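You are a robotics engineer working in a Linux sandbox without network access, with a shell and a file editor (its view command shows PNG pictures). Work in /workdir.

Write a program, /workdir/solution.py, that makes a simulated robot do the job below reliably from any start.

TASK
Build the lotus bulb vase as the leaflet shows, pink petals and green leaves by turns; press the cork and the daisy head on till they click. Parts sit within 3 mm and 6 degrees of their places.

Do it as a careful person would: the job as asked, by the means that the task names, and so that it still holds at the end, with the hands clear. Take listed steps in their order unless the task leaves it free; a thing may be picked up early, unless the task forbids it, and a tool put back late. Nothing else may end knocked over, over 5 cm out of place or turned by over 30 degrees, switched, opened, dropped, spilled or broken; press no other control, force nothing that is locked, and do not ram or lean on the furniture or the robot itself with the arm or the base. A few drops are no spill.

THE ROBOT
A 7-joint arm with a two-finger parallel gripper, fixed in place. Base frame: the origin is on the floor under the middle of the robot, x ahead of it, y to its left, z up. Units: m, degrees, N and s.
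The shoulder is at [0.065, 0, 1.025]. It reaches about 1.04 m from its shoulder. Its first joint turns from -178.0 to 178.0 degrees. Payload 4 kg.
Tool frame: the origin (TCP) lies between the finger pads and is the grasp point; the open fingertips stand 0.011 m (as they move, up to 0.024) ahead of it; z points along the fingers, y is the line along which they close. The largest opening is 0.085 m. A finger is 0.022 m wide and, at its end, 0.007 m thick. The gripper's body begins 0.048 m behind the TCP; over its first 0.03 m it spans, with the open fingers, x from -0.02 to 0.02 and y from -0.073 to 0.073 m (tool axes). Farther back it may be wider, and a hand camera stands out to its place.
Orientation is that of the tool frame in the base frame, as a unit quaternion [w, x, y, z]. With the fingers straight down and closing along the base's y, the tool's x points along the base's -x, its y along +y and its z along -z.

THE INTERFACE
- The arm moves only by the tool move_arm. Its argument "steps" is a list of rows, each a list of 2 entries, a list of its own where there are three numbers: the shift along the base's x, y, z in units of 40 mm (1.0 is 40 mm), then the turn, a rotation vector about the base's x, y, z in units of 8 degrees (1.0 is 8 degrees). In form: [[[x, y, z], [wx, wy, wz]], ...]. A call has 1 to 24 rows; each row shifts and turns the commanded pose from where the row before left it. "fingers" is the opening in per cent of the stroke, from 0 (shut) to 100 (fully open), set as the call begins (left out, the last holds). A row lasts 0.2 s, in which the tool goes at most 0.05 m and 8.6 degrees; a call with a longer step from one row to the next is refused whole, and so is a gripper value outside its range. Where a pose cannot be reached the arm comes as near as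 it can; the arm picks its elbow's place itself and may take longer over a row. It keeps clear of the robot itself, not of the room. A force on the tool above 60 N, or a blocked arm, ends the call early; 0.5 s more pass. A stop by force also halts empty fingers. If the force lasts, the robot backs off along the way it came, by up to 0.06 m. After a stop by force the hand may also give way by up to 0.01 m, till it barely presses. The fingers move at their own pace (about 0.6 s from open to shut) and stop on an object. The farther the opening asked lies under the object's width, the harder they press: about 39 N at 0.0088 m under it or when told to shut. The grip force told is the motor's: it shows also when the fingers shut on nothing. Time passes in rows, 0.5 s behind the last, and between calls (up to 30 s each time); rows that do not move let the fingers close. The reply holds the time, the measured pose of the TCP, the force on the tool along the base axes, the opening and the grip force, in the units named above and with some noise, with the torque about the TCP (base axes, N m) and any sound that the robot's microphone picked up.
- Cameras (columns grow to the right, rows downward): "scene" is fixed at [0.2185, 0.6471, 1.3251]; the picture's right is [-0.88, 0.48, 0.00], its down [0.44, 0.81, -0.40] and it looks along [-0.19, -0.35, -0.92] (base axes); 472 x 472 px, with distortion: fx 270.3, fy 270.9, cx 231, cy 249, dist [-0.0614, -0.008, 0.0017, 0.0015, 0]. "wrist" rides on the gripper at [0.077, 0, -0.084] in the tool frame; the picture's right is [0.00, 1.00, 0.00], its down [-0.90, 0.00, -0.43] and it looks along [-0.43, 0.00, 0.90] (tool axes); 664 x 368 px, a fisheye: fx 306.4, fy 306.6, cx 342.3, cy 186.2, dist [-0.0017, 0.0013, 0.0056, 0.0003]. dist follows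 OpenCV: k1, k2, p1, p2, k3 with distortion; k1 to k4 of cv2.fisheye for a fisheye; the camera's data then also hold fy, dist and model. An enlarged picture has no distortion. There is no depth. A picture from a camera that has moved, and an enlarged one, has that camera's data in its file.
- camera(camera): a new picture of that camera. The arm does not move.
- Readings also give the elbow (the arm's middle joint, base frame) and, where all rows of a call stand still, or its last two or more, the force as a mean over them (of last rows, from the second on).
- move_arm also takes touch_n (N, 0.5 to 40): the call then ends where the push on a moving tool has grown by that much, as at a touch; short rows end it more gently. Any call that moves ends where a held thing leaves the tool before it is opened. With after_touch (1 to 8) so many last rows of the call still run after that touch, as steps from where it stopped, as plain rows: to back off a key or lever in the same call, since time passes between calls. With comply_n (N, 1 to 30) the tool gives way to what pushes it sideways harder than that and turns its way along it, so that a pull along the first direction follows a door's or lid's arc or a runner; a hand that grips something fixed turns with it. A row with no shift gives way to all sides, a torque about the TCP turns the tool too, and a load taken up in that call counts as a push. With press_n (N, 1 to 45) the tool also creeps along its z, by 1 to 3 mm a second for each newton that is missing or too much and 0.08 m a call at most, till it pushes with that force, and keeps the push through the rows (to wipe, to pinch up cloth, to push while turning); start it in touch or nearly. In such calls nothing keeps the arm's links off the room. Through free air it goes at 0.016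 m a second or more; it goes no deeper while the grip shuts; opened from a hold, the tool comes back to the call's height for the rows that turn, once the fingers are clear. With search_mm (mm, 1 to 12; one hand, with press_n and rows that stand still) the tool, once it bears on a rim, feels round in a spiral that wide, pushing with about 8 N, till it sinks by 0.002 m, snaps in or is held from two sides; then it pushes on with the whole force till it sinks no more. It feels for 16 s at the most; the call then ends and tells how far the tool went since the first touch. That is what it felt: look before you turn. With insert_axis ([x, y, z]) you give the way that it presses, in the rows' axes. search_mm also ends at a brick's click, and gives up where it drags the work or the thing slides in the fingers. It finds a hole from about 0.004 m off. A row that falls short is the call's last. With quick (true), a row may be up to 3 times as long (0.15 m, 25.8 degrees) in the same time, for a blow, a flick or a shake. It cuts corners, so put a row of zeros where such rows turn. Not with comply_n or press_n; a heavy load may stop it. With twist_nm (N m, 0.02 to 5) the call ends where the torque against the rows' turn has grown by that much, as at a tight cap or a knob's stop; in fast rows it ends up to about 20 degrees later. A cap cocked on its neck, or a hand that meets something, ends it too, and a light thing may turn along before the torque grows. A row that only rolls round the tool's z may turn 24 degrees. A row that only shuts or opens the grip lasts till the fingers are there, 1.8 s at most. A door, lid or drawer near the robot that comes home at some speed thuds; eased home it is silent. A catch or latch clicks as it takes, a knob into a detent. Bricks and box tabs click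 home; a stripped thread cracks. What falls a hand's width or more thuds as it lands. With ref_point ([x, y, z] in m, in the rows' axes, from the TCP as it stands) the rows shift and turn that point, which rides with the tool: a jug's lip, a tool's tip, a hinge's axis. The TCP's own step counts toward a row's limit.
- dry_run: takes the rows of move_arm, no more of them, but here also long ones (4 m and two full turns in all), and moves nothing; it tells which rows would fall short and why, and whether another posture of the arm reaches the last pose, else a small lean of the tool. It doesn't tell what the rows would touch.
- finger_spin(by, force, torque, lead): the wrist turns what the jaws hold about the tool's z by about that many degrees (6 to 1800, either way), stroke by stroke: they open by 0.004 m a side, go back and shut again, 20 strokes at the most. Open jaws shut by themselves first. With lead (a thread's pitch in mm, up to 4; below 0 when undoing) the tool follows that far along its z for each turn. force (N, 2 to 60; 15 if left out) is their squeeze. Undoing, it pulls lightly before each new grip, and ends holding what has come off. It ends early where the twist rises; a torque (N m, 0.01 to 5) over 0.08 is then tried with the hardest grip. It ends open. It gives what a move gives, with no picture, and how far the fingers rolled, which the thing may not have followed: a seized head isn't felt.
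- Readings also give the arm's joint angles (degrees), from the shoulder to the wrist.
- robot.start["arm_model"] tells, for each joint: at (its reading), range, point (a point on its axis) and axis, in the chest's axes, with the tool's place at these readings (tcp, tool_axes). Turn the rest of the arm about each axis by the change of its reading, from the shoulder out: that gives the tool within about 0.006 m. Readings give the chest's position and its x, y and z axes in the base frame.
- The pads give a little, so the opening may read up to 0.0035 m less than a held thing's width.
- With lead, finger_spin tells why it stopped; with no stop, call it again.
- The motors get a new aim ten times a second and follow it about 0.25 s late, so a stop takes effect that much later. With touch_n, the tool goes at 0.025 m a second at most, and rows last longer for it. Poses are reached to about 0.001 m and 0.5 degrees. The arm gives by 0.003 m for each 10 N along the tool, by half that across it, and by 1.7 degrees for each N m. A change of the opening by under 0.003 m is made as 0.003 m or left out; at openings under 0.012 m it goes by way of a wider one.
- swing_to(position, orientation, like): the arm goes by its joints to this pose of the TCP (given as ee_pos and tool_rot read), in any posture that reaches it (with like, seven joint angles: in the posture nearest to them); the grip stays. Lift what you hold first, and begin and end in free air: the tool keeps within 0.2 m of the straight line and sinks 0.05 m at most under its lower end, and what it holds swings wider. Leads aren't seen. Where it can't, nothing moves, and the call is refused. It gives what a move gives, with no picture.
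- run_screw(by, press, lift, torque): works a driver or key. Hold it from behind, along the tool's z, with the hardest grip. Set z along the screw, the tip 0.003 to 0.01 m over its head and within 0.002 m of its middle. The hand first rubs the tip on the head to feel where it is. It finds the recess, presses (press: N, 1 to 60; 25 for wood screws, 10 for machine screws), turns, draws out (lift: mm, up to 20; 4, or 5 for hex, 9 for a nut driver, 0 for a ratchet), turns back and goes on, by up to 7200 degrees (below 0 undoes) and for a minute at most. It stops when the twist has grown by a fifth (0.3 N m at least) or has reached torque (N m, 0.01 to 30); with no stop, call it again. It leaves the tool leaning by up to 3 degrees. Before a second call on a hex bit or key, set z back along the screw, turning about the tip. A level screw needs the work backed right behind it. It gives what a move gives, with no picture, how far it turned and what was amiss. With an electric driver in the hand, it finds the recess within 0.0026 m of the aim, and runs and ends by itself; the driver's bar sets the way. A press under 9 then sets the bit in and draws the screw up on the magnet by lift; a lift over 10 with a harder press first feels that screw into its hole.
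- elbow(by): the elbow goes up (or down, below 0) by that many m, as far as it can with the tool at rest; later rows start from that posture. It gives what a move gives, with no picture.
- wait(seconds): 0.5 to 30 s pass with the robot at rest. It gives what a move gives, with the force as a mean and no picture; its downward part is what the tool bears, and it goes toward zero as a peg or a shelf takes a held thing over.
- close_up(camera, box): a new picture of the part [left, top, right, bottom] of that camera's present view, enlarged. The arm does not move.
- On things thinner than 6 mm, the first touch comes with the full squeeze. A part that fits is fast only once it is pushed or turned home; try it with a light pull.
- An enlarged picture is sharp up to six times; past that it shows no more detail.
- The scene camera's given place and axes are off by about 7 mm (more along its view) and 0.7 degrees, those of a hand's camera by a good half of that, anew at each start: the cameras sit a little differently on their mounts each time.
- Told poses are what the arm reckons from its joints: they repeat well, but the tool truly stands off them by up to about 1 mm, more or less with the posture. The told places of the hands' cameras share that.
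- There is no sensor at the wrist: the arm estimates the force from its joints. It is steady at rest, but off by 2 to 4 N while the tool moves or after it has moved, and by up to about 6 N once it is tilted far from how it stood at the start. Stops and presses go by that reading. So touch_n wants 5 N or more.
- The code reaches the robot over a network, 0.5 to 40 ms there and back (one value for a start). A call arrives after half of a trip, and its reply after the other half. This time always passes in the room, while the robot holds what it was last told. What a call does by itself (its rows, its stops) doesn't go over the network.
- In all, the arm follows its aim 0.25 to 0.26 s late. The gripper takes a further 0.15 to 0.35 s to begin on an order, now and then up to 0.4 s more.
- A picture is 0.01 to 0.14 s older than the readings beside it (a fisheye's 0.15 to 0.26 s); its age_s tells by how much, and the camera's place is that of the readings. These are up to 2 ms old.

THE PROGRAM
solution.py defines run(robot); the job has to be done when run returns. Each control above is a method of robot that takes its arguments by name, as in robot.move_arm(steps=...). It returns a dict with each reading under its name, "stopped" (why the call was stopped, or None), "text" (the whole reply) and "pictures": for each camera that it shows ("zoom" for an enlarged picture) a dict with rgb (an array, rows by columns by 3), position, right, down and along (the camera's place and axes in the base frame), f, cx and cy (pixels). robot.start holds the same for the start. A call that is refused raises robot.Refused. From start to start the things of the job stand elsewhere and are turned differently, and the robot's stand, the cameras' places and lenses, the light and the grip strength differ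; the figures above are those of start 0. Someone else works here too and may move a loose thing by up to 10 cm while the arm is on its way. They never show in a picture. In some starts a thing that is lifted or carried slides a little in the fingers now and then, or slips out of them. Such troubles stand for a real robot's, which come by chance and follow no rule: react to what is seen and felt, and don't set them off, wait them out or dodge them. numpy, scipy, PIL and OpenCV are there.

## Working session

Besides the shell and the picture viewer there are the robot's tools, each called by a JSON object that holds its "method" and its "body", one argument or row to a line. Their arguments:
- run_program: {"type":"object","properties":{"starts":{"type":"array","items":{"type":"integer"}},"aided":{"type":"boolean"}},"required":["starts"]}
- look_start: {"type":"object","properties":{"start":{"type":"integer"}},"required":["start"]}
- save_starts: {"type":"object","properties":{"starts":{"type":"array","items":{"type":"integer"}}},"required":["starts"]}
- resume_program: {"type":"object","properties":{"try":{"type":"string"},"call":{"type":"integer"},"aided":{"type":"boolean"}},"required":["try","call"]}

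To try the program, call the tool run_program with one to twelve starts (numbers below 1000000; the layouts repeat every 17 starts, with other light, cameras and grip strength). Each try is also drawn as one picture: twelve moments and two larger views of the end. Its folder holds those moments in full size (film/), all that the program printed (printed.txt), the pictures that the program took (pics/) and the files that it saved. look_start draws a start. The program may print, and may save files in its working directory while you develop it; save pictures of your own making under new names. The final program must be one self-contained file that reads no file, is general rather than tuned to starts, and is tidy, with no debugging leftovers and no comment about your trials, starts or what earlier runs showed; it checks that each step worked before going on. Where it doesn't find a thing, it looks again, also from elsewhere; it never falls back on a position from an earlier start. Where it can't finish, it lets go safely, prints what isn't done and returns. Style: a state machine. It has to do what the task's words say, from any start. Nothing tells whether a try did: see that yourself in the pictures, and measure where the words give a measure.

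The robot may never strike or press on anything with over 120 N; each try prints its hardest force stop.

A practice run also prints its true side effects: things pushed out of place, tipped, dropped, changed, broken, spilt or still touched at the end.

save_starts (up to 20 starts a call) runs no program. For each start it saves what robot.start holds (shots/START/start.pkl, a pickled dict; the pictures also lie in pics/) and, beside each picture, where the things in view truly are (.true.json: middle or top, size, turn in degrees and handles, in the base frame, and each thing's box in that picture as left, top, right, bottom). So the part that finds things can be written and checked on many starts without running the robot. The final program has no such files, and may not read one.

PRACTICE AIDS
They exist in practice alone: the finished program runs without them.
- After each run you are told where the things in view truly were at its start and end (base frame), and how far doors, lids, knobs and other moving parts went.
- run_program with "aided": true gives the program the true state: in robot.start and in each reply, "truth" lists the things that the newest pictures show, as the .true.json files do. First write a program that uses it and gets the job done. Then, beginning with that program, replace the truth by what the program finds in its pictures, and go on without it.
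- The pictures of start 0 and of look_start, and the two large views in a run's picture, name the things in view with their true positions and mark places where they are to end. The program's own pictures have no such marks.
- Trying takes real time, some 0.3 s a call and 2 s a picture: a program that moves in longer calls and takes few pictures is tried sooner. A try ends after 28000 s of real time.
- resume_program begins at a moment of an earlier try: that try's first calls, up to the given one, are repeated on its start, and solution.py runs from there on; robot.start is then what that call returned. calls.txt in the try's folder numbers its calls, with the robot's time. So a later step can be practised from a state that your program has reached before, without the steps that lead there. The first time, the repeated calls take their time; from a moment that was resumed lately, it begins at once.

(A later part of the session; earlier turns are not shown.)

```bash
cd /workdir && wc -l src/*.py && cat src/10_geometry.py src/20_arm.py
```

```text
   161 src/10_geometry.py
   166 src/20_arm.py
   214 src/30_camera.py
   345 src/40_shapes.py
   148 src/50_scene.py
   217 src/55_finder.py
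   213 src/60_planner.py
   231 src/65_lookout.py
   403 src/70_job.py
  2098 total
"""Builds the lotus bulb vase: ring, bulb, ring, cork, petals, leaves, stem, daisy head.

Every part is found in the hand camera's pictures by fitting its known outline, is looked at again
in the fingers, and is checked in its place before the next one is fetched.  Lengths are in metres
and angles in degrees; a pose is a 4 x 4 matrix.
"""
from collections import Counter, namedtuple
from contextlib import suppress
from functools import lru_cache
from itertools import chain, product
from operator import itemgetter

import cv2
import numpy as np
from scipy import ndimage
from scipy.optimize import least_squares
from scipy.spatial.transform import Rotation

MM = 0.001
UP = np.array([0.0, 0.0, 1.0])
first, inverse = itemgetter(0), np.linalg.inv


class Setback(Exception):
    """A step did not work; the state machine looks again and retries."""


class Lost(Setback):
    """A part was not found anywhere on the table."""


class OutOfGrasp(Setback):
    """No grip fits a part where it lies."""


class DiscMoved(Setback):
    """The disc's slots do not show where they were."""


# ---------------------------------------------------------------------------------- geometry

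def unit(v):
    v = np.asarray(v, float)
    return v / np.maximum(np.linalg.norm(v, axis=-1, keepdims=True), 1e-12)


def length(v):
    return np.linalg.norm(v, axis=-1)


def wrap(degrees):
    return (degrees + 180.0) % 360.0 - 180.0


def heading(degrees):
    a = np.radians(degrees)
    return np.stack([np.cos(a), np.sin(a), 0 * a], -1)


def azimuth(v):
    return np.degrees(np.arctan2(v[..., 1], v[..., 0]))


def between(a, b):
    return np.degrees(np.arccos(np.clip((unit(a) * unit(b)).sum(-1), -1, 1)))


def tipped(towards, degrees):
    """The upward direction, tipped by some degrees towards an azimuth."""
    a = np.radians(degrees)
    return np.cos(a) * UP + np.sin(a) * heading(towards)


def spin(vector):
    return Rotation.from_rotvec(vector).as_matrix()


def turn(axis, degrees):
    return spin(unit(axis) * np.radians(degrees))


def turn_of(matrix):
    return Rotation.from_matrix(matrix).as_rotvec()


def swing(a, b):
    """The shortest turn that brings direction a onto direction b."""
    axis = np.cross(a, b)
    if length(axis) < 1e-9:
        axis = np.cross(a, [0.6, 0.8, 0.1])
    return turn(axis, between(a, b))


def frame(rotation=np.eye(3), origin=(0.0, 0.0, 0.0)):
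    pose = np.eye(4)
    pose[:3, :3], pose[:3, 3] = rotation, origin
    return pose


def place(pose, points):
    return np.asarray(points) @ pose[:3, :3].T + pose[:3, 3]


def place_balls(pose, balls):
    return np.c_[place(pose, balls[:, :3]), balls[:, 3]]


def shifted(pose, by):
    return frame(pose[:3, :3], pose[:3, 3] + by)


def along(pose, by):
    return shifted(pose, by * axis_of(pose))


def yawed(degrees, at=(0.0, 0.0, 0.0)):
    return frame(turn(UP, degrees), at)


def level(pose):
    return frame(origin=origin(pose))


def resting(yaw, tilt, twist):
    return turn(UP, yaw) @ turn([0, 1, 0], tilt) @ turn(UP, twist)


def origin(pose):
    return pose[..., :3, 3]


def axis_of(pose):
    return pose[..., :3, 2]


def tilt_of(pose):
    return between(axis_of(pose), UP)


def lean_of(hand):
    return between(-axis_of(hand), UP)


def gap(a, b):
    """Distance and angle between two poses."""
    return length(origin(a) - origin(b)), np.degrees(length(turn_of(a[:3, :3].T @ b[:3, :3])))


def hand_turn(yaw, back=UP):
    """The hand with its camera side towards `yaw`, then leaned until its back end points along `back`."""
    side = heading(yaw)
    return swing(UP, back) @ np.stack([side, np.cross(side, UP), -UP], 1)


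def hand_yaw(pose):
    return azimuth(swing(-axis_of(pose), UP) @ pose[:3, 0])


def hand_at(rotation, point, ahead, aside=0.0):
    """The hand's pose that has `point` this far ahead of the TCP and towards the camera side."""
    return frame(rotation, point - ahead * rotation[:, 2] - aside * rotation[:, 0])


# --------------------------------------------------------------------------------------- arm

STROKE = 0.085
STILL = [[0.0, 0.0, 0.0], [0.0, 0.0, 0.0]]


def fingertip(opening):
    """How far the fingertips stand ahead of the TCP."""
    return np.sqrt(0.057 ** 2 - (opening / 2 - 0.0047) ** 2) - 0.0327


@lru_cache(None)
def hand_boxes(opening):
    """The hand as boxes in the tool frame: their middles and half sizes.  The first two are the pads."""
    h, tip = opening / 2 / MM, fingertip(opening) / MM
    swung = np.arcsin(37.8 / 57) - np.arcsin((h - 4.7) / 57) - 0.13
    knuckle = np.array([30.6 + 31.8 * np.cos(swung), -83.8 + 31.8 * np.sin(swung)])
    pairs = [(11, h, h + 7, tip - 37.5, tip),
             (8.5, h + 7, h + 13, tip - 40, tip - 5),
             (14, h, h + 22, tip - 58, tip - 36),
             (19, 0.5 * h + 3, h + 14, -80, tip - 42),
             (14, 24, knuckle[0] + 5, -95, knuckle[1])]
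    pairs += [(14, y - 12, y + 7, z - 8, z + 8) for y, z in np.linspace([h + 26, tip - 51], knuckle, 4)]
    spans = [s for x, y0, y1, z0, z1 in pairs for s in ((-x, x, y0, y1, z0, z1), (-x, x, -y1, -y0, z0, z1))]
    spans += [(-16, 16, -42, 42, -105, -48), (-37.5, 37.5, -24, 24, -150, -104), (-24, 24, -37.5, 37.5, -150, -104),
              (-54, -30, -18, 18, -121, -85), (62, 99, -15, 15, -117, -84), (35, 65, -8, 8, -128, -104),
              (30, 80, -47, 47, -168, -140), (-42, 42, -42, 42, -355, -150)]
    spans = np.array(spans).reshape(-1, 3, 2) * MM
    return spans.mean(2), np.abs(np.diff(spans, axis=2)[..., 0]) / 2


@lru_cache(None)
def hand_dots(opening):
    """Points along the edges of the hand's boxes."""
    dots = []
    for middle, half in zip(*hand_boxes(opening)):
        counts = 2 + (half / (4 * MM if middle[2] > -0.04 else 10 * MM)).astype(int)
        grid = np.array(list(product(*[np.linspace(-1, 1, count) for count in counts])))
        dots.append(middle + half * grid[(np.abs(grid) == 1).sum(1) >= 2])
    return np.concatenate(dots)


def box_gaps(balls, opening):
    """The gap between each ball (last axis: x, y, z in the tool frame, and radius) and each box of the hand."""
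    middles, halves = hand_boxes(opening)
    beyond = np.abs(balls[..., None, :3] - middles) - halves
    return length(np.maximum(beyond, 0)) + np.minimum(beyond.max(-1), 0) - balls[..., 3:]


class Arm:
    """Sends rows, and keeps the latest readings and the pose that the motors aim at."""

    def __init__(self, robot):
        self.robot = robot
        model = robot.start["arm_model"]
        joints = np.array(model["point"])
        self.shoulder = np.array(robot.start["chest position"]) + [joints[0, 0], joints[0, 1], joints[1, 2]]
        self.links = length(joints[3] - joints[1]), length(joints[5] - joints[3]), length(model["tcp"] - joints[5])
        self.clicked = False
        self.take(robot.start)
        self.aim = self.pose

    def take(self, reply):
        w, x, y, z = reply["tool_rot"]
        self.pose = frame(Rotation.from_quat([x, y, z, w]).as_matrix(), reply["ee_pos"])
        self.opening = round(reply["grip_width"], 4)
        self.force = np.array(reply["ft_force"])
        self.joints = np.array(reply["joint angles"])
        self.elbow = np.array(reply["elbow"])
        self.stopped = reply["stopped"]
        self.clicked |= any(word in str(reply.get("heard")) for word in ("snap", "click"))

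    def send(self, rows, **options):
        self.take(self.robot.move_arm(steps=rows, **options))

    def follow(self, poses, step=0.035, **options):
        """Goes through the poses in straight lines; False if the arm was stopped on the way."""
        rows, last = [], self.aim
        for pose in poses:
            shift = origin(pose) - origin(last)
            rotation = np.degrees(turn_of(pose[:3, :3] @ last[:3, :3].T))
            count = int(max(length(shift) / step, length(rotation) / 7.0)) + 1
            rows += [[(shift / count / 0.04).tolist(), (rotation / count / 8.0).tolist()]] * count
            last = pose
        for start in range(0, len(rows), 24):
            self.send(rows[start:start + 24], **options)
            if self.stopped:
                self.aim = self.pose
                return False
        distance, angle = gap(last, self.pose)
        if distance > 3 * MM or angle > 1.5:
            self.aim = self.pose
        else:
            miss = turn_of(self.pose[:3, :3] @ last[:3, :3].T)
            self.aim = frame(spin(0.4 * miss) @ last[:3, :3], origin(last) + 0.4 * (origin(self.pose) - origin(last)))
        return True

    def settle(self, pose, back, tolerance, point=(0.0, 0.0, 0.0)):
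        """Comes at `pose` from the side `back` until, for all the joints' friction, a point of the hand is on its line."""
        for _ in range(7):
            miss = place(self.pose, point) - place(pose, point)
            if length(miss - 0.8 * back * (miss @ back)) < tolerance and gap(self.pose, pose)[1] < 0.7:
                return
            if not self.follow([shifted(pose, 3.9 * MM * back), pose], step=MM, touch_n=9):
                return

    def grip(self, opening):
        self.send([STILL] * 3, fingers=float(np.clip(100 * opening / STROKE, 0, 100)))

    def push(self, axis, force, travel):
        """Pushes until a click, this force or this travel, then eases off; the hand is kept on its line as the arm gives."""
        start, unloaded = self.pose, self.force

        def creep(by):
            miss = origin(start) - origin(self.pose)
            shift = 0.85 * (miss - axis * (miss @ axis)) + by * axis
            rotation = 0.6 * turn_of(start[:3, :3] @ self.pose[:3, :3].T)
            self.send([[(shift / 0.04).tolist(), (np.degrees(rotation) / 8.0).tolist()], STILL, STILL])
            self.aim = self.pose if self.stopped else frame(spin(rotation) @ self.aim[:3, :3], origin(self.aim) + shift)
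            return (unloaded - self.force) @ axis

        for _ in range(45):
            if creep(2 * MM) > force or self.clicked or self.stopped or (origin(self.pose) - origin(start)) @ axis > travel:
                break
        for _ in range(40):
            if creep(-2.5 * MM) < 2 or (origin(self.pose) - origin(start)) @ axis < 0:
                break

    def rest(self):
        self.take(self.robot.wait(seconds=0.5))

    def unfold(self, pose):
        """Swings through free air to a pose, and into the posture that `posture` reckons with."""
        x, y, z, w = Rotation.from_matrix(pose[:3, :3]).as_quat()
        like = [float(azimuth(origin(pose) - self.shoulder)), 10, 0, 90, 0, 50, 0]
        with suppress(self.robot.Refused):
            self.take(self.robot.swing_to(position=origin(pose).tolist(), orientation=[w, x, y, z], like=like))
            self.aim = self.pose

    def raise_elbow(self):
        """Brings the elbow back up where it has strayed."""
        if length(self.posture(self.pose)[0] - self.elbow) > 0.06:
            self.take(self.robot.elbow(by=0.3))
            self.aim = self.pose

    def posture(self, poses):
        """For hand poses, with the elbow up: its place, its bend, and the wrist's twist, flex and roll."""
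        upper, fore, hand = self.links
        z, side = axis_of(poses), poses[..., :3, 0]
        wrist = origin(poses) - hand * z
        offset = wrist - self.shoulder
        outward = unit(offset * [1, 1, 0])
        bend = np.arccos(np.clip((length(offset) ** 2 - upper ** 2 - fore ** 2) / (2 * upper * fore), -1, 1))
        raised = np.radians(between(offset, UP)) - np.arctan2(fore * np.sin(bend), upper + fore * np.cos(bend))
        elbow = self.shoulder + upper * (np.sin(raised)[..., None] * outward + np.cos(raised)[..., None] * UP)
        forearm = unit(wrist - elbow)
        hinge = unit(np.cross(forearm, z))
        roll = np.degrees(np.arctan2((side * hinge).sum(-1), (side * np.cross(z, hinge)).sum(-1)))
        return elbow, np.degrees(bend), between(hinge, np.cross(UP, outward)), between(forearm, z), roll

    def ease(self, poses):
        """Degrees that the joints have to spare at these poses; below zero a pose is out of reach."""
        _, bend, twist, flex, roll = self.posture(poses)
        return np.min([bend - 18, 138 - bend, 115 - twist, flex - 14, 110 - flex, 170 - np.abs(roll)], 0)
```

```bash
cd /workdir && cat src/30_camera.py src/40_shapes.py
```

```text
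# ------------------------------------------------------------------------------------ camera

NOMINAL_MOUNT = frame(np.stack([[0, 1, 0], unit([-0.9026, 0, -0.4305]), unit([-0.4305, 0, 0.9026])], 1),
                      [0.0767, 0.0, -0.0846])


class Camera:
    """The hand camera.  Its place on the hand is refined by `calibrate`."""

    def __init__(self, arm):
        self.arm = arm
        self.mount = NOMINAL_MOUNT
        self.lens = arm.robot.start["pictures"]["wrist"]

    def pixels(self, points):
        """Fisheye pixels of points given in the camera's axes."""
        radius = np.maximum(length(points[..., :2]), 1e-9)
        angle = np.arctan2(radius, points[..., 2])
        bent = angle * np.polyval(list(self.lens["dist"][::-1]) + [1], angle ** 2)
        return self.lens["f"] * points[..., :2] * (bent / radius)[..., None] + [self.lens["cx"], self.lens["cy"]]

    def wide(self):
        return Shot(self, self.arm.robot.camera(camera="wrist")["pictures"]["wrist"])

    def box(self, point, radius):
        """The square of the present view that holds what lies within `radius` of a point."""
        seen = place(inverse(self.arm.pose @ self.mount), point)
        height, width = self.lens["rgb"].shape[:2]
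        half = int(np.clip(self.lens["f"] * np.arctan(radius / length(seen)), 45, height // 2))
        u, v = np.clip(self.pixels(seen), half, [width - half, height - half]).astype(int).tolist()
        return [u - half, v - half, u + half, v + half]

    def enlarge(self, box):
        return Shot(self, self.arm.robot.close_up(camera="wrist", box=box)["pictures"]["zoom"])

    def zoom(self, point, radius):
        return self.enlarge(self.box(point, radius))

    def calibrate(self, shots, sightings):
        """Finds the mount with which all sightings of one level thing agree; returns the thing's pose."""
        seen = [inverse(shot.pose) @ pose for shot, pose in zip(shots, sightings)]

        def unpack(x):
            return NOMINAL_MOUNT @ frame(spin(x[3:6]), x[:3]), frame(spin(x[9] * UP), x[6:9])

        def misfit(x):
            mount, thing = unpack(x)
            misses = [inverse(thing) @ shot.hand @ mount @ pose for shot, pose in zip(shots, seen)]
            return np.concatenate([np.r_[origin(m), 0.08 * turn_of(m[:3, :3])] for m in misses] + [0.02 * x[:3]]) / MM

        guess = np.r_[np.zeros(6), origin(sightings[0]), np.radians(azimuth(sightings[0][:3, 0]))]
        result = least_squares(misfit, guess, loss="soft_l1", f_scale=0.4, x_scale=MM)
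        if np.std(result.fun) > 0.6:
            raise Setback("the views of the disc disagree")
        self.mount, thing = unpack(result.x)
        return thing


class Shot:
    """One picture, with the hand's pose and opening at the time.

    `echoes` are the same cut-out taken with the hand elsewhere: only what rides with the hand has edges in all of them.
    """

    def __init__(self, camera, picture):
        self.camera = camera
        self.rgb = np.asarray(picture["rgb"])
        self.image = cv2.GaussianBlur(self.rgb.astype(np.float32), (0, 0), 0.9)
        self.size = np.array(self.rgb.shape[1::-1])
        self.fisheye = picture.get("model") == "fisheye"
        self.focal, self.centre = picture["f"], np.array([picture["cx"], picture["cy"]])
        told = np.stack([picture["right"], picture["down"], picture["along"]], 1)
        self.hand = frame(spin(turn_of(told @ NOMINAL_MOUNT[:3, :3].T)), origin(camera.arm.pose))
        self.opening, self.mask, self.echoes = camera.arm.opening, None, []

    @property
    def pose(self):
        return self.hand @ self.camera.mount

    @property
    def eye(self):
        return origin(self.pose)

    def project(self, points):
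        seen = place(inverse(self.pose), points)
        if self.fisheye:
            return self.camera.pixels(seen)
        return self.focal * seen[..., :2] / np.maximum(seen[..., 2:], 1e-4) + self.centre

    def ray(self, pixels):
        flat = (np.asarray(pixels, float) - self.centre) / self.focal
        if self.fisheye:
            angle = np.maximum(length(flat), 1e-9)[..., None]
            flat = flat * np.tan(np.minimum(angle, 1.5)) / angle
        return unit(np.concatenate([flat, np.ones_like(flat[..., :1])], -1) @ self.pose[:3, :3].T)

    def at_height(self, pixels, height):
        ray = self.ray(pixels)
        return self.eye + ray * (height - self.eye[2]) / np.minimum(ray[..., 2:], -1e-3)

    def scale(self, point):
        """Pixels per metre at a point."""
        return self.focal / length(point - self.eye)

    def sample(self, pixels, image=None):
        image = self.image if image is None else image
        flat = pixels.reshape(-1, 2).astype(np.float32)
        grid = np.pad(flat, ((0, -len(flat) % 512), (0, 0))).reshape(-1, 512, 2)
        values = cv2.remap(image, grid, None, cv2.INTER_LINEAR, borderMode=cv2.BORDER_REPLICATE)
        return values.reshape((-1,) + image.shape[2:])[:len(flat)].reshape(pixels.shape[:-1] + image.shape[2:])

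    def sees(self, points, margin=0.7 * MM):
        """Which points are inside the picture and not behind the fingers."""
        pixels = self.project(points)
        middles, halves = hand_boxes(self.opening)
        near = middles[:, 2] > -0.08
        eye = origin(self.camera.mount)
        ray = (place(inverse(self.hand), points) - eye)[:, None] + 1e-12
        low = (middles[near] - halves[near] - margin - eye) / ray
        high = (middles[near] + halves[near] + margin - eye) / ray
        enter, leave = np.minimum(low, high).max(2), np.maximum(low, high).min(2)
        hidden = ((enter < leave) & (enter < 1) & (leave > 0)).any(1)
        return ~hidden & (pixels > 4).all(1) & (pixels < self.size - 5).all(1)

    def unhidden(self):
        """A picture that is 1 where the view passes the fingers, and 0 on them and at the rim."""
        if self.mask is None:
            pixels = np.moveaxis(np.mgrid[2:self.size[1]:6, 2:self.size[0]:6][::-1], 0, -1)
            seen = self.sees(self.eye + self.ray(pixels.reshape(-1, 2)), 2 * MM).reshape(pixels.shape[:2])
            self.mask = cv2.resize(seen.astype(np.float32), tuple(self.size.tolist()), interpolation=cv2.INTER_NEAREST)
            self.mask[-3:], self.mask[:, -3:] = 0, 0
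        return self.mask

    def edges(self, points, outwards, reach, tint=None):
        """The strongest edge near each point, searched across the outline: pixel, normal and strength."""
        pixels = self.project(points)
        normal = unit(outwards)
        offsets = np.arange(-reach - 1, reach + 1.01, 0.5)
        line = pixels[:, None] + offsets[:, None] * normal[:, None]
        beside = 1.5 * normal[:, None, ::-1] * [1, -1]
        slope = np.inf
        for image in [self.image] + self.echoes:
            colours = np.mean([self.sample(line + side * beside, image) for side in (-1, 0, 1)], 0)
            if tint is None:
                slope = np.minimum(slope, length(colours[:, 2:] - colours[:, :-2]))
            else:
                slope = np.minimum(slope, 100 * np.maximum(tint(colours[:, :-2]) - tint(colours[:, 2:]), 0))
        offsets = offsets[1:-1]
        peaks = (slope[:, 1:-1] >= slope[:, :-2]) & (slope[:, 1:-1] >= slope[:, 2:])
        merit = np.sqrt(slope[:, 1:-1]) * peaks * np.exp(-0.5 * (offsets[1:-1] / reach) ** 2)
        best, rows = np.argmax(merit, 1) + 1, np.arange(len(points))
        before, top, after = slope[rows, best - 1], slope[rows, best], slope[rows, best + 1]
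        offset = offsets[best] + 0.5 * np.clip(0.5 * (before - after) / np.minimum(before - 2 * top + after, -1e-6), -1, 1)
        return pixels + offset[:, None] * normal, normal, top * (merit.max(1) > 0)

    def outline(self, shape, pose, screen=None):
        """The shape's visible edge points in its own frame, and the picture directions across them."""
        points, tangents, outwards = shape.outline(place(inverse(pose), self.eye))
        seen = self.sees(place(pose, points))
        if screen is not None:
            seen &= ~screen(place(pose, points), self.eye)
        points, tangents, outwards = points[seen], tangents[seen], outwards[seen]
        pixels = self.project(place(pose, points))
        across = unit(self.project(place(pose, points + 1e-4 * tangents)) - pixels)[:, ::-1] * [1, -1]
        side = ((self.project(place(pose, points + 1e-4 * outwards)) - pixels) * across).sum(1)
        return points, across * np.where(side < 0, -1, 1)[:, None]


def fit(shape, guess, shots, slack, about=None, screen=None, reaches=(2.0, 1.0, 0.5, 0.3)):
    """Moves a shape until its outline lies on the pictures' edges.

    `slack` is how far the guess may be off: mm along, then degrees round, the axes of the frame `about`.
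    `screen(points, eye)` tells which points other things hide.  `reaches` are the search widths in mm.
    Returns the pose and the share of the outline that was found.
    """
    about = guess if about is None else about
    held = inverse(about) @ guess
    stiffness = 1 / np.r_[np.multiply(slack[:3], MM), np.radians(slack[3:]), 0.05 * MM] ** 2
    change, support = np.zeros(7), 0.0

    def moved(by):
        return about @ frame(spin(by[3:6]), by[:3]) @ held

    for reach in reaches:
        found, total, pose = [], 0, moved(change)
        for shot in shots:
            points, across = shot.outline(shape, pose, screen)
            total += len(points)
            if len(points):
                scale = shot.scale(origin(pose)) * MM
                pixels, normal, strength = shot.edges(place(pose, points), across, max(reach * scale, 2.5),
                                                      shape.tint if reach > 0.6 else None)
                keep = strength > 3.0
                found.append((shot, points[keep], pixels[keep], normal[keep], max(scale, 4.0)))
        if sum(len(f[1]) for f in found) < 12:
            return guess, 0.0

        def misses(by):
            """In mm across the outline; the last entry of `by` lets all edges lie a little outside it."""
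            return by[6] / MM + np.concatenate([((shot.project(place(moved(by), points)) - pixels) * normal).sum(1) / scale
                                                for shot, points, pixels, normal, scale in found])

        miss = misses(change)
        slopes = np.stack([(misses(change + nudge) - miss) / 1e-5 for nudge in 1e-5 * np.eye(7)], 1)
        step = np.zeros(7)
        for spread in reach * np.array([0.8, 0.5, 0.3, 0.2, 0.2]):
            weight = 0.1 / spread ** 2 / (1 + ((miss + slopes @ step) / spread) ** 2) ** 2
            step = -np.linalg.solve(slopes.T @ (slopes * weight[:, None]) + np.diag(stiffness),
                                    slopes.T @ (weight * miss) + stiffness * change)
        change = change + step
        support = np.sum(np.abs(miss + slopes @ step) < 0.2) / total
    return moved(change), support


# ------------------------------------------------------------------------------------ shapes
# Sizes are written in mm.  Every shape stands on its own z axis.

# The hand's pose in the part's frame, the width held, how awkward it is, and a shift (tool axes) that presses it on the floor.
Grip = namedtuple("Grip", "hand width cost sink", defaults=[np.zeros(3)])

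# Colours, as ranges of log(red / green), log(green / blue) and log(green), measured against the disc's white.
PINK = ((0.33, 1.1), (-0.4, 0.04), (-1.8, 0.1))
LEAF_GREEN = ((-2.0, 0.07), (0.8, 3.0), (-1.8, 0.1))
STEM_GREEN = ((-2.5, -0.6), (0.6, 3.0), (-1.8, 0.2))
YELLOW = ((0.08, 0.32), (1.0, 3.5), (-0.9, 0.5))
TAN = ((0.245, 0.44), (0.45, 1.3), (-1.6, 0.1))
SALMON = ((0.18, 0.55), (-0.08, 0.16), (-0.75, 0.5))
WHITE = ((-0.1, 0.09), (-0.12, 0.15), (-1.0, 0.6))
BLACK = ((-1.5, 1.5), (-1.5, 1.5), (-5.0, -1.7))
PALE_WOOD = ((0.06, 0.32), (0.18, 0.6), (-0.8, 0.5))


def pinkness(rgb):
    return (0.5 * (rgb[..., 0] + rgb[..., 2]) - rgb[..., 1]) / (rgb.mean(-1) + 10)


def greenness(rgb):
    return (rgb[..., 1] - 0.7 * rgb[..., 0] - 0.3 * rgb[..., 2]) / (rgb.mean(-1) + 10)


def darkness(rgb):
    return -np.log(rgb.mean(-1) + 20)


def line(a, b, outward, spacing):
    count = max(1, int(length(b - a) / spacing))
    share = (np.arange(count)[:, None] + 0.5) / count
    return a + share * (b - a), np.tile(unit(b - a), (count, 1)), np.tile(outward, (count, 1))


def circle(radius, height, spacing):
    outward = heading(np.linspace(0, 360, max(12, int(2 * np.pi * radius / spacing)), endpoint=False))
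    return radius * outward + height * UP, np.cross(UP, outward), outward


def polygon(corners, spacing):
    """The sides of a level polygon whose corners run anticlockwise."""
    return [line(a, b, unit(np.cross(b - a, UP)), spacing) for a, b in zip(corners, np.roll(corners, -1, 0))]


def joined(pieces):
    return [np.concatenate(column) for column in zip(*pieces)]


def core(radius, *heights):
    """Points in and round the axis, for a shape's marks."""
    return MM * np.concatenate([np.r_[[height * UP], radius * heading(np.arange(0, 360, 60)) + height * UP]
                                for height in heights])


def beads(points, radius):
    return np.c_[points, np.full(len(points), radius)]


def prism(corners):
    """The planes (normal, offset) that bound everything under a level polygon."""
    normals = unit(np.cross(np.roll(corners, -1, 0) - corners, UP))
    return np.r_[np.c_[normals, -(normals * corners).sum(1)], [[0, 0, 1, -corners[0, 2]]]]


class Shape:
    """What a thing looks like, what room it takes and how it may be held.

    `outline(eye)` gives the edge points seen from a place, their tangents, and directions out of the shape.
    `balls` and `solids` fill it, `turns` leave it the same to the fingers, and `rests` are the ways in which it
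    may lie about: its tilt, its turn about its own axis, and how deep it stands in a holder.  `marks` are sets of
    points inside it with the colour that shows there; it is noticed by a `patch` of the first colour
    (inner radius, outer radius, and the least share of it that has this colour).
    """
    tint, marks, patch = None, (), None
    balls, solids = np.zeros((0, 4)), ()
    turns, spins = np.arange(360), [0]
    grips, rests, mouths = (), (), ()

    def marks_from(self, eye):
        return self.marks

    def above(self, sunk):
        """The shape as it shows when it stands this deep in a holder."""
        return self

    def middle(self, pose):
        return place(pose, 0.5 * (self.balls[:, :3].min(0) + self.balls[:, :3].max(0)))

    def extent(self):
        return (length(self.balls[:, :3] - self.middle(frame())) + self.balls[:, 3]).max()

    def twin(self, pose, like):
        """Of the poses that differ from `pose` only by one of the shape's turns, the nearest to `like`."""
        twins = pose @ np.array([yawed(angle) for angle in self.turns])
        return twins[(twins[:, :3, :3] * like[:3, :3]).sum((1, 2)).argmax()]

    def allow(self, height, width, depths, pitches, asides=(0,), side=0, cost=0.0):
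        """Adds the grips across `width` at this height for which the hand clears the shape."""
        for depth, pitch, aside in product(depths, pitches, asides):
            rotation = turn(UP, side) @ turn([0, 1, 0], pitch) @ hand_turn(0)
            hand = hand_at(rotation, height * MM * UP, fingertip(width * MM) - depth * MM, aside * MM)
            gaps = box_gaps(place_balls(inverse(hand), self.balls), width * MM)
            if gaps[:, :2].min() > -0.6 * MM and gaps[:, 2:].min() > -0.1 * MM:
                awkward = min(abs(pitch) / 45, 1.6) ** 2 + 0.5 * (1 - depth / max(depths)) + abs(aside) / 10
                self.add_grip(hand, width, cost + awkward)

    def add_grip(self, hand, width, cost, sink=np.zeros(3)):
        """A grip costs more where the camera sees the held part end on, or square from the side."""
        view = between(origin(hand @ NOMINAL_MOUNT), UP)
        self.grips += (Grip(hand, width * MM, cost + np.interp(view, (0, 20, 55, 80), (2, 0, 0, 1.5)), sink),)


class Lathe(Shape):
    """A turned shape, given by (radius, height) from the foot up; `rims` are circles that show as edges."""

    def __init__(self, profile, rims, rests, marks, patch):
        self.profile, self.rests, self.marks, self.patch = np.array(profile) * MM, rests, marks, patch
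        self.rims = joined([circle(radius * MM, height * MM, 1.2 * MM) for radius, height in rims])
        corners = np.r_[[[0, self.profile[0, 1]]], self.profile, [[0, self.profile[-1, 1]]]]
        corners = np.insert(corners, 1, 0, axis=1)
        skin = joined([line(a, b, unit(np.cross([0, 1, 0], b - a)), MM) for a, b in zip(corners, corners[1:])])
        self.flanks = [column[np.abs(skin[2][:, 0]) > 0.1] for column in skin]
        middles = np.arange(corners[0, 2] + 2 * MM, corners[-1, 2] - MM, 3 * MM)[:, None] * UP
        inner = np.c_[middles, length(middles[:, None] - skin[0]).min(1)]
        outer = [(r, z) for r, z in rims if (r, z) in profile]
        self.balls = np.concatenate([inner] + [beads(circle((r - 0.5) * MM, np.clip(z, 0.5, profile[-1][1] - 0.5) * MM,
                                                           4 * MM)[0], 0.5 * MM) for r, z in outer])

    def hides(self, points, eye):
        path = points[:, None] + unit(eye - points)[:, None] * MM * np.geomspace(0.6, 90, 40)[:, None]
        radius = np.interp(path[..., 2], self.profile[:, 1] + 1e-9 * np.arange(len(self.profile)), self.profile[:, 0], 0, 0)
        return (length(path[..., :2]) < radius - 0.08 * MM).any(1)

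    def pieces(self, eye):
        points, tangents, normals = self.flanks
        cosine = ((normals * points).sum(1) - normals[:, 2] * eye[2]) / (normals[:, 0] * length(eye[:2]) + 1e-12)
        edge = np.abs(cosine) < 1
        pieces = [self.rims]
        for sign in (-1, 1):
            outward = heading(azimuth(eye) + sign * np.degrees(np.arccos(cosine[edge])))
            columns = [column[edge, :1] * outward + column[edge, 2:] * UP for column in self.flanks]
            kept = np.unique(np.cumsum(length(np.diff(columns[0], axis=0, prepend=0))) // MM, return_index=True)[1]
            pieces.append([column[kept] for column in columns])
        return pieces

    def outline(self, eye):
        columns = joined(self.pieces(eye))
        shown = ~self.hides(columns[0], eye)
        return [column[shown] for column in columns]


class Daisy(Lathe):
    """A hub and a boss, with eight flat petals between them."""
    RADIUS, UNDERSIDE, TOP = 28 * MM, 8.9 * MM, 10.4 * MM
    spins = np.arange(0, 45, 5)

    def __init__(self):
        super().__init__([(7, 0), (7, 10.4), (8.5, 10.4), (8.5, 18.5), (5, 22)], [(7, 0), (8.5, 18.5), (5, 22)],
                         [(0, 0, 0), (27, 22.5, 0), (153, 22.5, 0), (180, 0, 0)],
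                         [(WHITE, MM * (21 * heading(np.arange(0, 360, 45)) + 10 * UP)), (YELLOW, core(4, 20))], (14, 26, 0.3))
        side = [(15, 5.5), (19, 7.5), (24.5, 6.75), (28, 3)]
        corners = np.array([(x, -y, 0) for x, y in side] + [(x, y, 0) for x, y in side[::-1]]) * MM
        petals = [place(yawed(45 * k), corners) for k in range(8)]
        self.petals = joined([piece for petal in petals for piece in polygon(petal, 1.6 * MM)[:-1]])
        middle = 0.5 * (self.UNDERSIDE + self.TOP)
        self.balls = np.concatenate([self.balls] + [beads(circle(r * MM, middle, 4 * MM)[0], 0.75 * MM)
                                                    for r in (12, 17, 22, 27.2)])

    def marks_from(self, eye):
        return self.marks if eye[2] > self.TOP else [self.marks[0], (STEM_GREEN, core(4, 2))]

    def pieces(self, eye):
        points, tangents, outwards = self.petals
        return super().pieces(eye) + [(points + UP * (self.TOP if eye[2] > self.TOP else self.UNDERSIDE), tangents, outwards)]

    def hides(self, points, eye):
        share = (0.5 * (self.UNDERSIDE + self.TOP) - points[:, 2]) / (eye[2] - points[:, 2])
        crossing = points + share[:, None] * (eye - points)
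        return super().hides(points, eye) | (share > 0) & (length(crossing[:, :2]) < self.RADIUS)


class Ring(Shape):
    """Pearls with spacers between them; the origin is the ring's middle."""
    rests, spins = [(0, 0, 0)], np.arange(0, 25, 4)

    def __init__(self, radius, pearl, count):
        self.radius, self.pearl = radius * MM, pearl * MM
        self.balls = beads(self.radius * heading(np.linspace(0, 360, 2 * count, endpoint=False)), self.pearl)
        self.marks, self.patch = [(WHITE, self.balls[::2, :3])], (radius - pearl, radius + pearl, 0.35)

    def outline(self, eye):
        middles = self.balls[::2, :3]
        sight = unit(eye - middles)
        tangent = np.cross(UP, middles)
        across = unit(np.cross(tangent, sight))
        beside = np.cross(sight, across)
        pieces = []
        for angle in np.radians(np.add.outer([0, 180], [-30, -15, 0, 15, 30]).ravel()):
            outward = np.cos(angle) * across + np.sin(angle) * beside
            pieces.append((middles + self.pearl * outward, np.cross(sight, outward), outward))
        return joined(pieces)


class Stick(Shape):
    """A petal or leaf: x across its width, y through its thickness, z from its foot to its tip."""
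    turns = np.array([0, 180])
    rests, patch = [(0, 90, 10), (2.7, 90, 10), (90, 90, 0)], (0, 16, 0.08)

    def __init__(self, size, tint, colour, sunk=0):
        self.tint = tint
        self.above = lru_cache(None)(lambda sunk: Stick(size, tint, colour, sunk))
        self.marks = [(colour, MM * np.array(list(product((-5, 0, 5), [0], np.linspace(16, size - 14, 6)))))]
        side = ([(9, sunk)] if sunk else [(7.4, 0), (9, 1.6)]) + [(9, size - 32), (7.8, size - 21), (5.5, size - 10.5), (0, size)]
        self.corners = np.array([(x, 0, z) for x, z in side + [(-x, z) for x, z in side[-2::-1]]]) * [0.99, 1, 1] * MM
        widths, heights = zip(*side)
        self.balls = np.array([(share * (np.interp(z, heights, widths) - 1), 0, z, 1)
                               for z in np.linspace(1, size - 2, size // 5) for share in (-1, 0, 1)]) * MM

    def outline(self, eye):
        front = np.array([0, np.sign(eye[1]) * MM, 0])
        pieces = []
        for a, b in zip(self.corners, np.roll(self.corners, -1, 0)):
            outward = unit(np.cross([0, 1, 0], b - a))
            face = -front if outward @ (eye - a) > 0 else front
            pieces.append(line(a + face, b + face, outward, 0.6 * MM if a[2] == b[2] else 1.5 * MM))
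        return joined(pieces)

    def allow_corners(self, *heights):
        """Adds the grips for a stick that lies on one face, with a corner of the fingertips reaching past the other.

        Where there is no room under the stick, the corners are pressed on the floor, which holds less well.
        """
        deep = [(slant, 5, 1.0) for slant in (-60, -50, -40, -30, -15, 15, 30, 45)]
        shallow = [(-40, -1, 7.0), (-25, -1, 3.0), (-12, -1, 3.5), (12, -1, 3.5), (25, -1, 3.0), (40, -1, 7.0)]
        for height, (slant, depth, cost), sign in product(heights, deep + shallow, (-1, 1)):
            rotation = turn(UP, 90) @ turn([0, 1, 0], sign * (90 + slant)) @ hand_turn(0)
            down = np.array([0, -sign * MM, 0])
            hand = hand_at(rotation, height * MM * UP + depth * down, fingertip(18 * MM), np.sign(sign * slant) * 11 * MM)
            self.add_grip(hand, 18, cost + abs(height - heights[0]) / 20, 7 * down @ rotation * (depth < 0))


class Slots(Shape):
    """Slots for sticks; each mouth is a pose with its x axis along the slot."""
    tint = staticmethod(darkness)

    def __init__(self, mouths):
        self.mouths, pieces = mouths, []
        for mouth, sign in product(mouths, (-1, 1)):
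            beside, out = MM * mouth[:3, :2].T
            side, end = origin(mouth) + sign * 1.32 * out, origin(mouth) + sign * 9.33 * beside
            pieces.append(line(side - 8.5 * beside, side + 8.5 * beside, sign * unit(out), 1.5 * MM))
            pieces.append(line(end - 0.6 * out, end + 0.6 * out, sign * unit(beside), 0.39 * MM))
        self.edges = joined(pieces)

    def outline(self, eye):
        return self.edges


class Disc(Slots):
    """The slotted disc; its origin is the middle of its top face, with a slot on its x axis."""
    RADIUS, THICKNESS, HUB, SLOT_RADIUS, SLOT_DEPTH, SLANT = 75 * MM, 20 * MM, 8 * MM, 50 * MM, 14.3 * MM, 20.0
    turns = np.arange(0, 360, 45)

    def __init__(self):
        super().__init__([yawed(way - 90, self.SLOT_RADIUS * heading(way)) for way in range(0, 360, 45)])
        self.solids = [prism(circle(self.RADIUS, 0, 1)[0]), prism(circle(18 * MM, self.HUB, 1)[0])]
        self.seats = [along(mouth @ frame(turn([1, 0, 0], -self.SLANT)), -self.SLOT_DEPTH) for mouth in self.mouths]


class Board(Shape):
    """A board with its holders, each given as x and y of its middle, its sizes along them, and its top."""
    SIZE, THICKNESS, HOLDER, SLOT_DEPTH = (240, 260), 8, 19, 10

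    def __init__(self, holders, slots=()):
        slabs = [np.array([(x + i * a / 2, y + j * b / 2, top) for i, j in ((-1, -1), (1, -1), (1, 1), (-1, 1))]) * MM
                 for x, y, a, b, top in [(0, 0, *self.SIZE, self.THICKNESS)] + holders]
        self.solids = [prism(slab) for slab in slabs]
        self.edges = joined([piece for slab in slabs for piece in polygon(slab, 4 * MM)])
        self.mouths = [yawed(90, MM * np.array(slot)) for slot in slots]

    def outline(self, eye):
        return self.edges


class Leaflet(Shape):
    """The leaflet's A-frame; its origin is the middle of the printed face's lower edge, and y points behind."""
    WIDTH, DEPTH, HEIGHT, MARGIN = 0.42, 0.193, 0.265, 0.008

    def __init__(self):
        foot, ridge = np.array([self.WIDTH / 2, 0, 0]), np.array([0, self.DEPTH / 2, self.HEIGHT])
        front, back = unit(np.cross(foot, ridge)), unit(np.cross(foot, ridge)) * [1, -1, 1]
        planes = np.array([[*front, 0], [*back, -back @ ridge], [1, 0, 0, -foot[0]], [-1, 0, 0, -foot[0]], [*UP, -ridge[2]]])
        self.solids = [planes - [0, 0, 0, self.MARGIN]]
        self.edges = joined([line(-foot, foot, -ridge, 5 * MM), line(foot, foot + ridge, foot, 3 * MM),
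                             line(-foot, ridge - foot, -foot, 3 * MM)])

    def outline(self, eye):
        return self.edges


PITCHES = np.arange(-170, 181, 10)
GLOBE = [(30 * np.cos(a), 41.5 + 30 * np.sin(a)) for a in np.radians(np.arange(-55, 41, 0.5))]

BULB = Lathe([(11, 0), (12, 1.5), (12, 10), (17, 10), (17, 12), (15, 12), (15, 15.5)] + GLOBE +
             [(19, 69), (16.2, 76), (14.4, 83), (13.4, 88), (12.9, 91), (12.9, 108.4), (12.2, 110)],
             [(11, 0), (17, 10), (12.2, 110), (9.8, 110)], [(0, 0, 0), (0, 0, 10), (105, 0, 0)],
             [(SALMON, core(20, 32, 51)), (BLACK, core(5, 102))], (0, 31, 0.15))
BULB.allow(100, 26, [8], [-20, -10, 0, 10, 20])
BULB.allow(41.5, 60, [8, 13], PITCHES, cost=0.5)

CORK = Lathe([(8, 0), (9.4, 2.5), (9.4, 10), (13.5, 10), (13.5, 20.8), (12.5, 22)],
             [(8, 0), (13.5, 10), (12.5, 22), (3.5, 22)], [(0, 0, 0), (67, 0, 0), (90, 0, 0), (180, 0, 0)],
             [(TAN, np.r_[core(6, 4), core(10, 13, 19)])], (0, 12, 0.4))
CORK.allow(16, 27, [3, 4.5], PITCHES)
CORK.allow(15, 27, [3], [-150, -140, -130, -50, -40, 40, 50, 130, 140, 150], asides=(-6, 6))

STEM = Lathe([(2, 0), (2, 33), (4, 33), (6.5, 36.8), (6.5, 47), (4, 50), (2, 50), (2, 67), (3, 67), (4.5, 70), (2, 70), (2, 78)],
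             [(2, 0), (6.5, 47), (4.5, 70), (2, 78)], [(0, 0, 12), (83, 0, 0), (95, 0, 0)],
             [(STEM_GREEN, np.r_[core(4, 39, 45), core(0.5, 22, 62)])], (0, 8, 0.35))
STEM.tint = greenness
STEM.allow(42, 13, [3, 7], PITCHES, asides=(-6, 0, 6))

DAISY = Daisy()
DAISY.allow(15, 17, [3.2], [0])
DAISY.allow(15, 17, [2], [-10, 10], cost=0.2)

LARGE_RING, SMALL_RING = Ring(23.5, 3.8, 15), Ring(18.5, 3.0, 14)
LARGE_RING.allow(0, 54.6, [3.0], [0])
SMALL_RING.allow(0, 43, [2.2, 4], [0])

PETAL, LEAF = Stick(88, pinkness, PINK), Stick(66, greenness, LEAF_GREEN)
PETAL.allow(40, 18, [6], np.arange(-30, 31, 5), side=90)
LEAF.allow(30, 18, [6], np.arange(-30, 31, 5), side=90)
LEAF.allow(30, 18, [4], np.arange(-20, 21, 5), asides=(-6, 6), side=90)
PETAL.allow_corners(44, 55, 28, 12)
LEAF.allow_corners(33, 22, 10)

DISC = Disc()
BRIDGE = np.array([-28.75, -45, 16]) * MM  # the middle of a stick that lies across the inner rails of the trimmings board
PETAL_BOARD = Board([(0, 0, 200, 130, 18)], product((-75, -25, 25, 75), (-40, 40), [18]))
TRIMMINGS_BOARD = Board([(0, 70, 220, 70, 20)] + [(x, -45, 6, 60, 15) for x in (-76.7, -53.3, -4.2, 14.2)])
```

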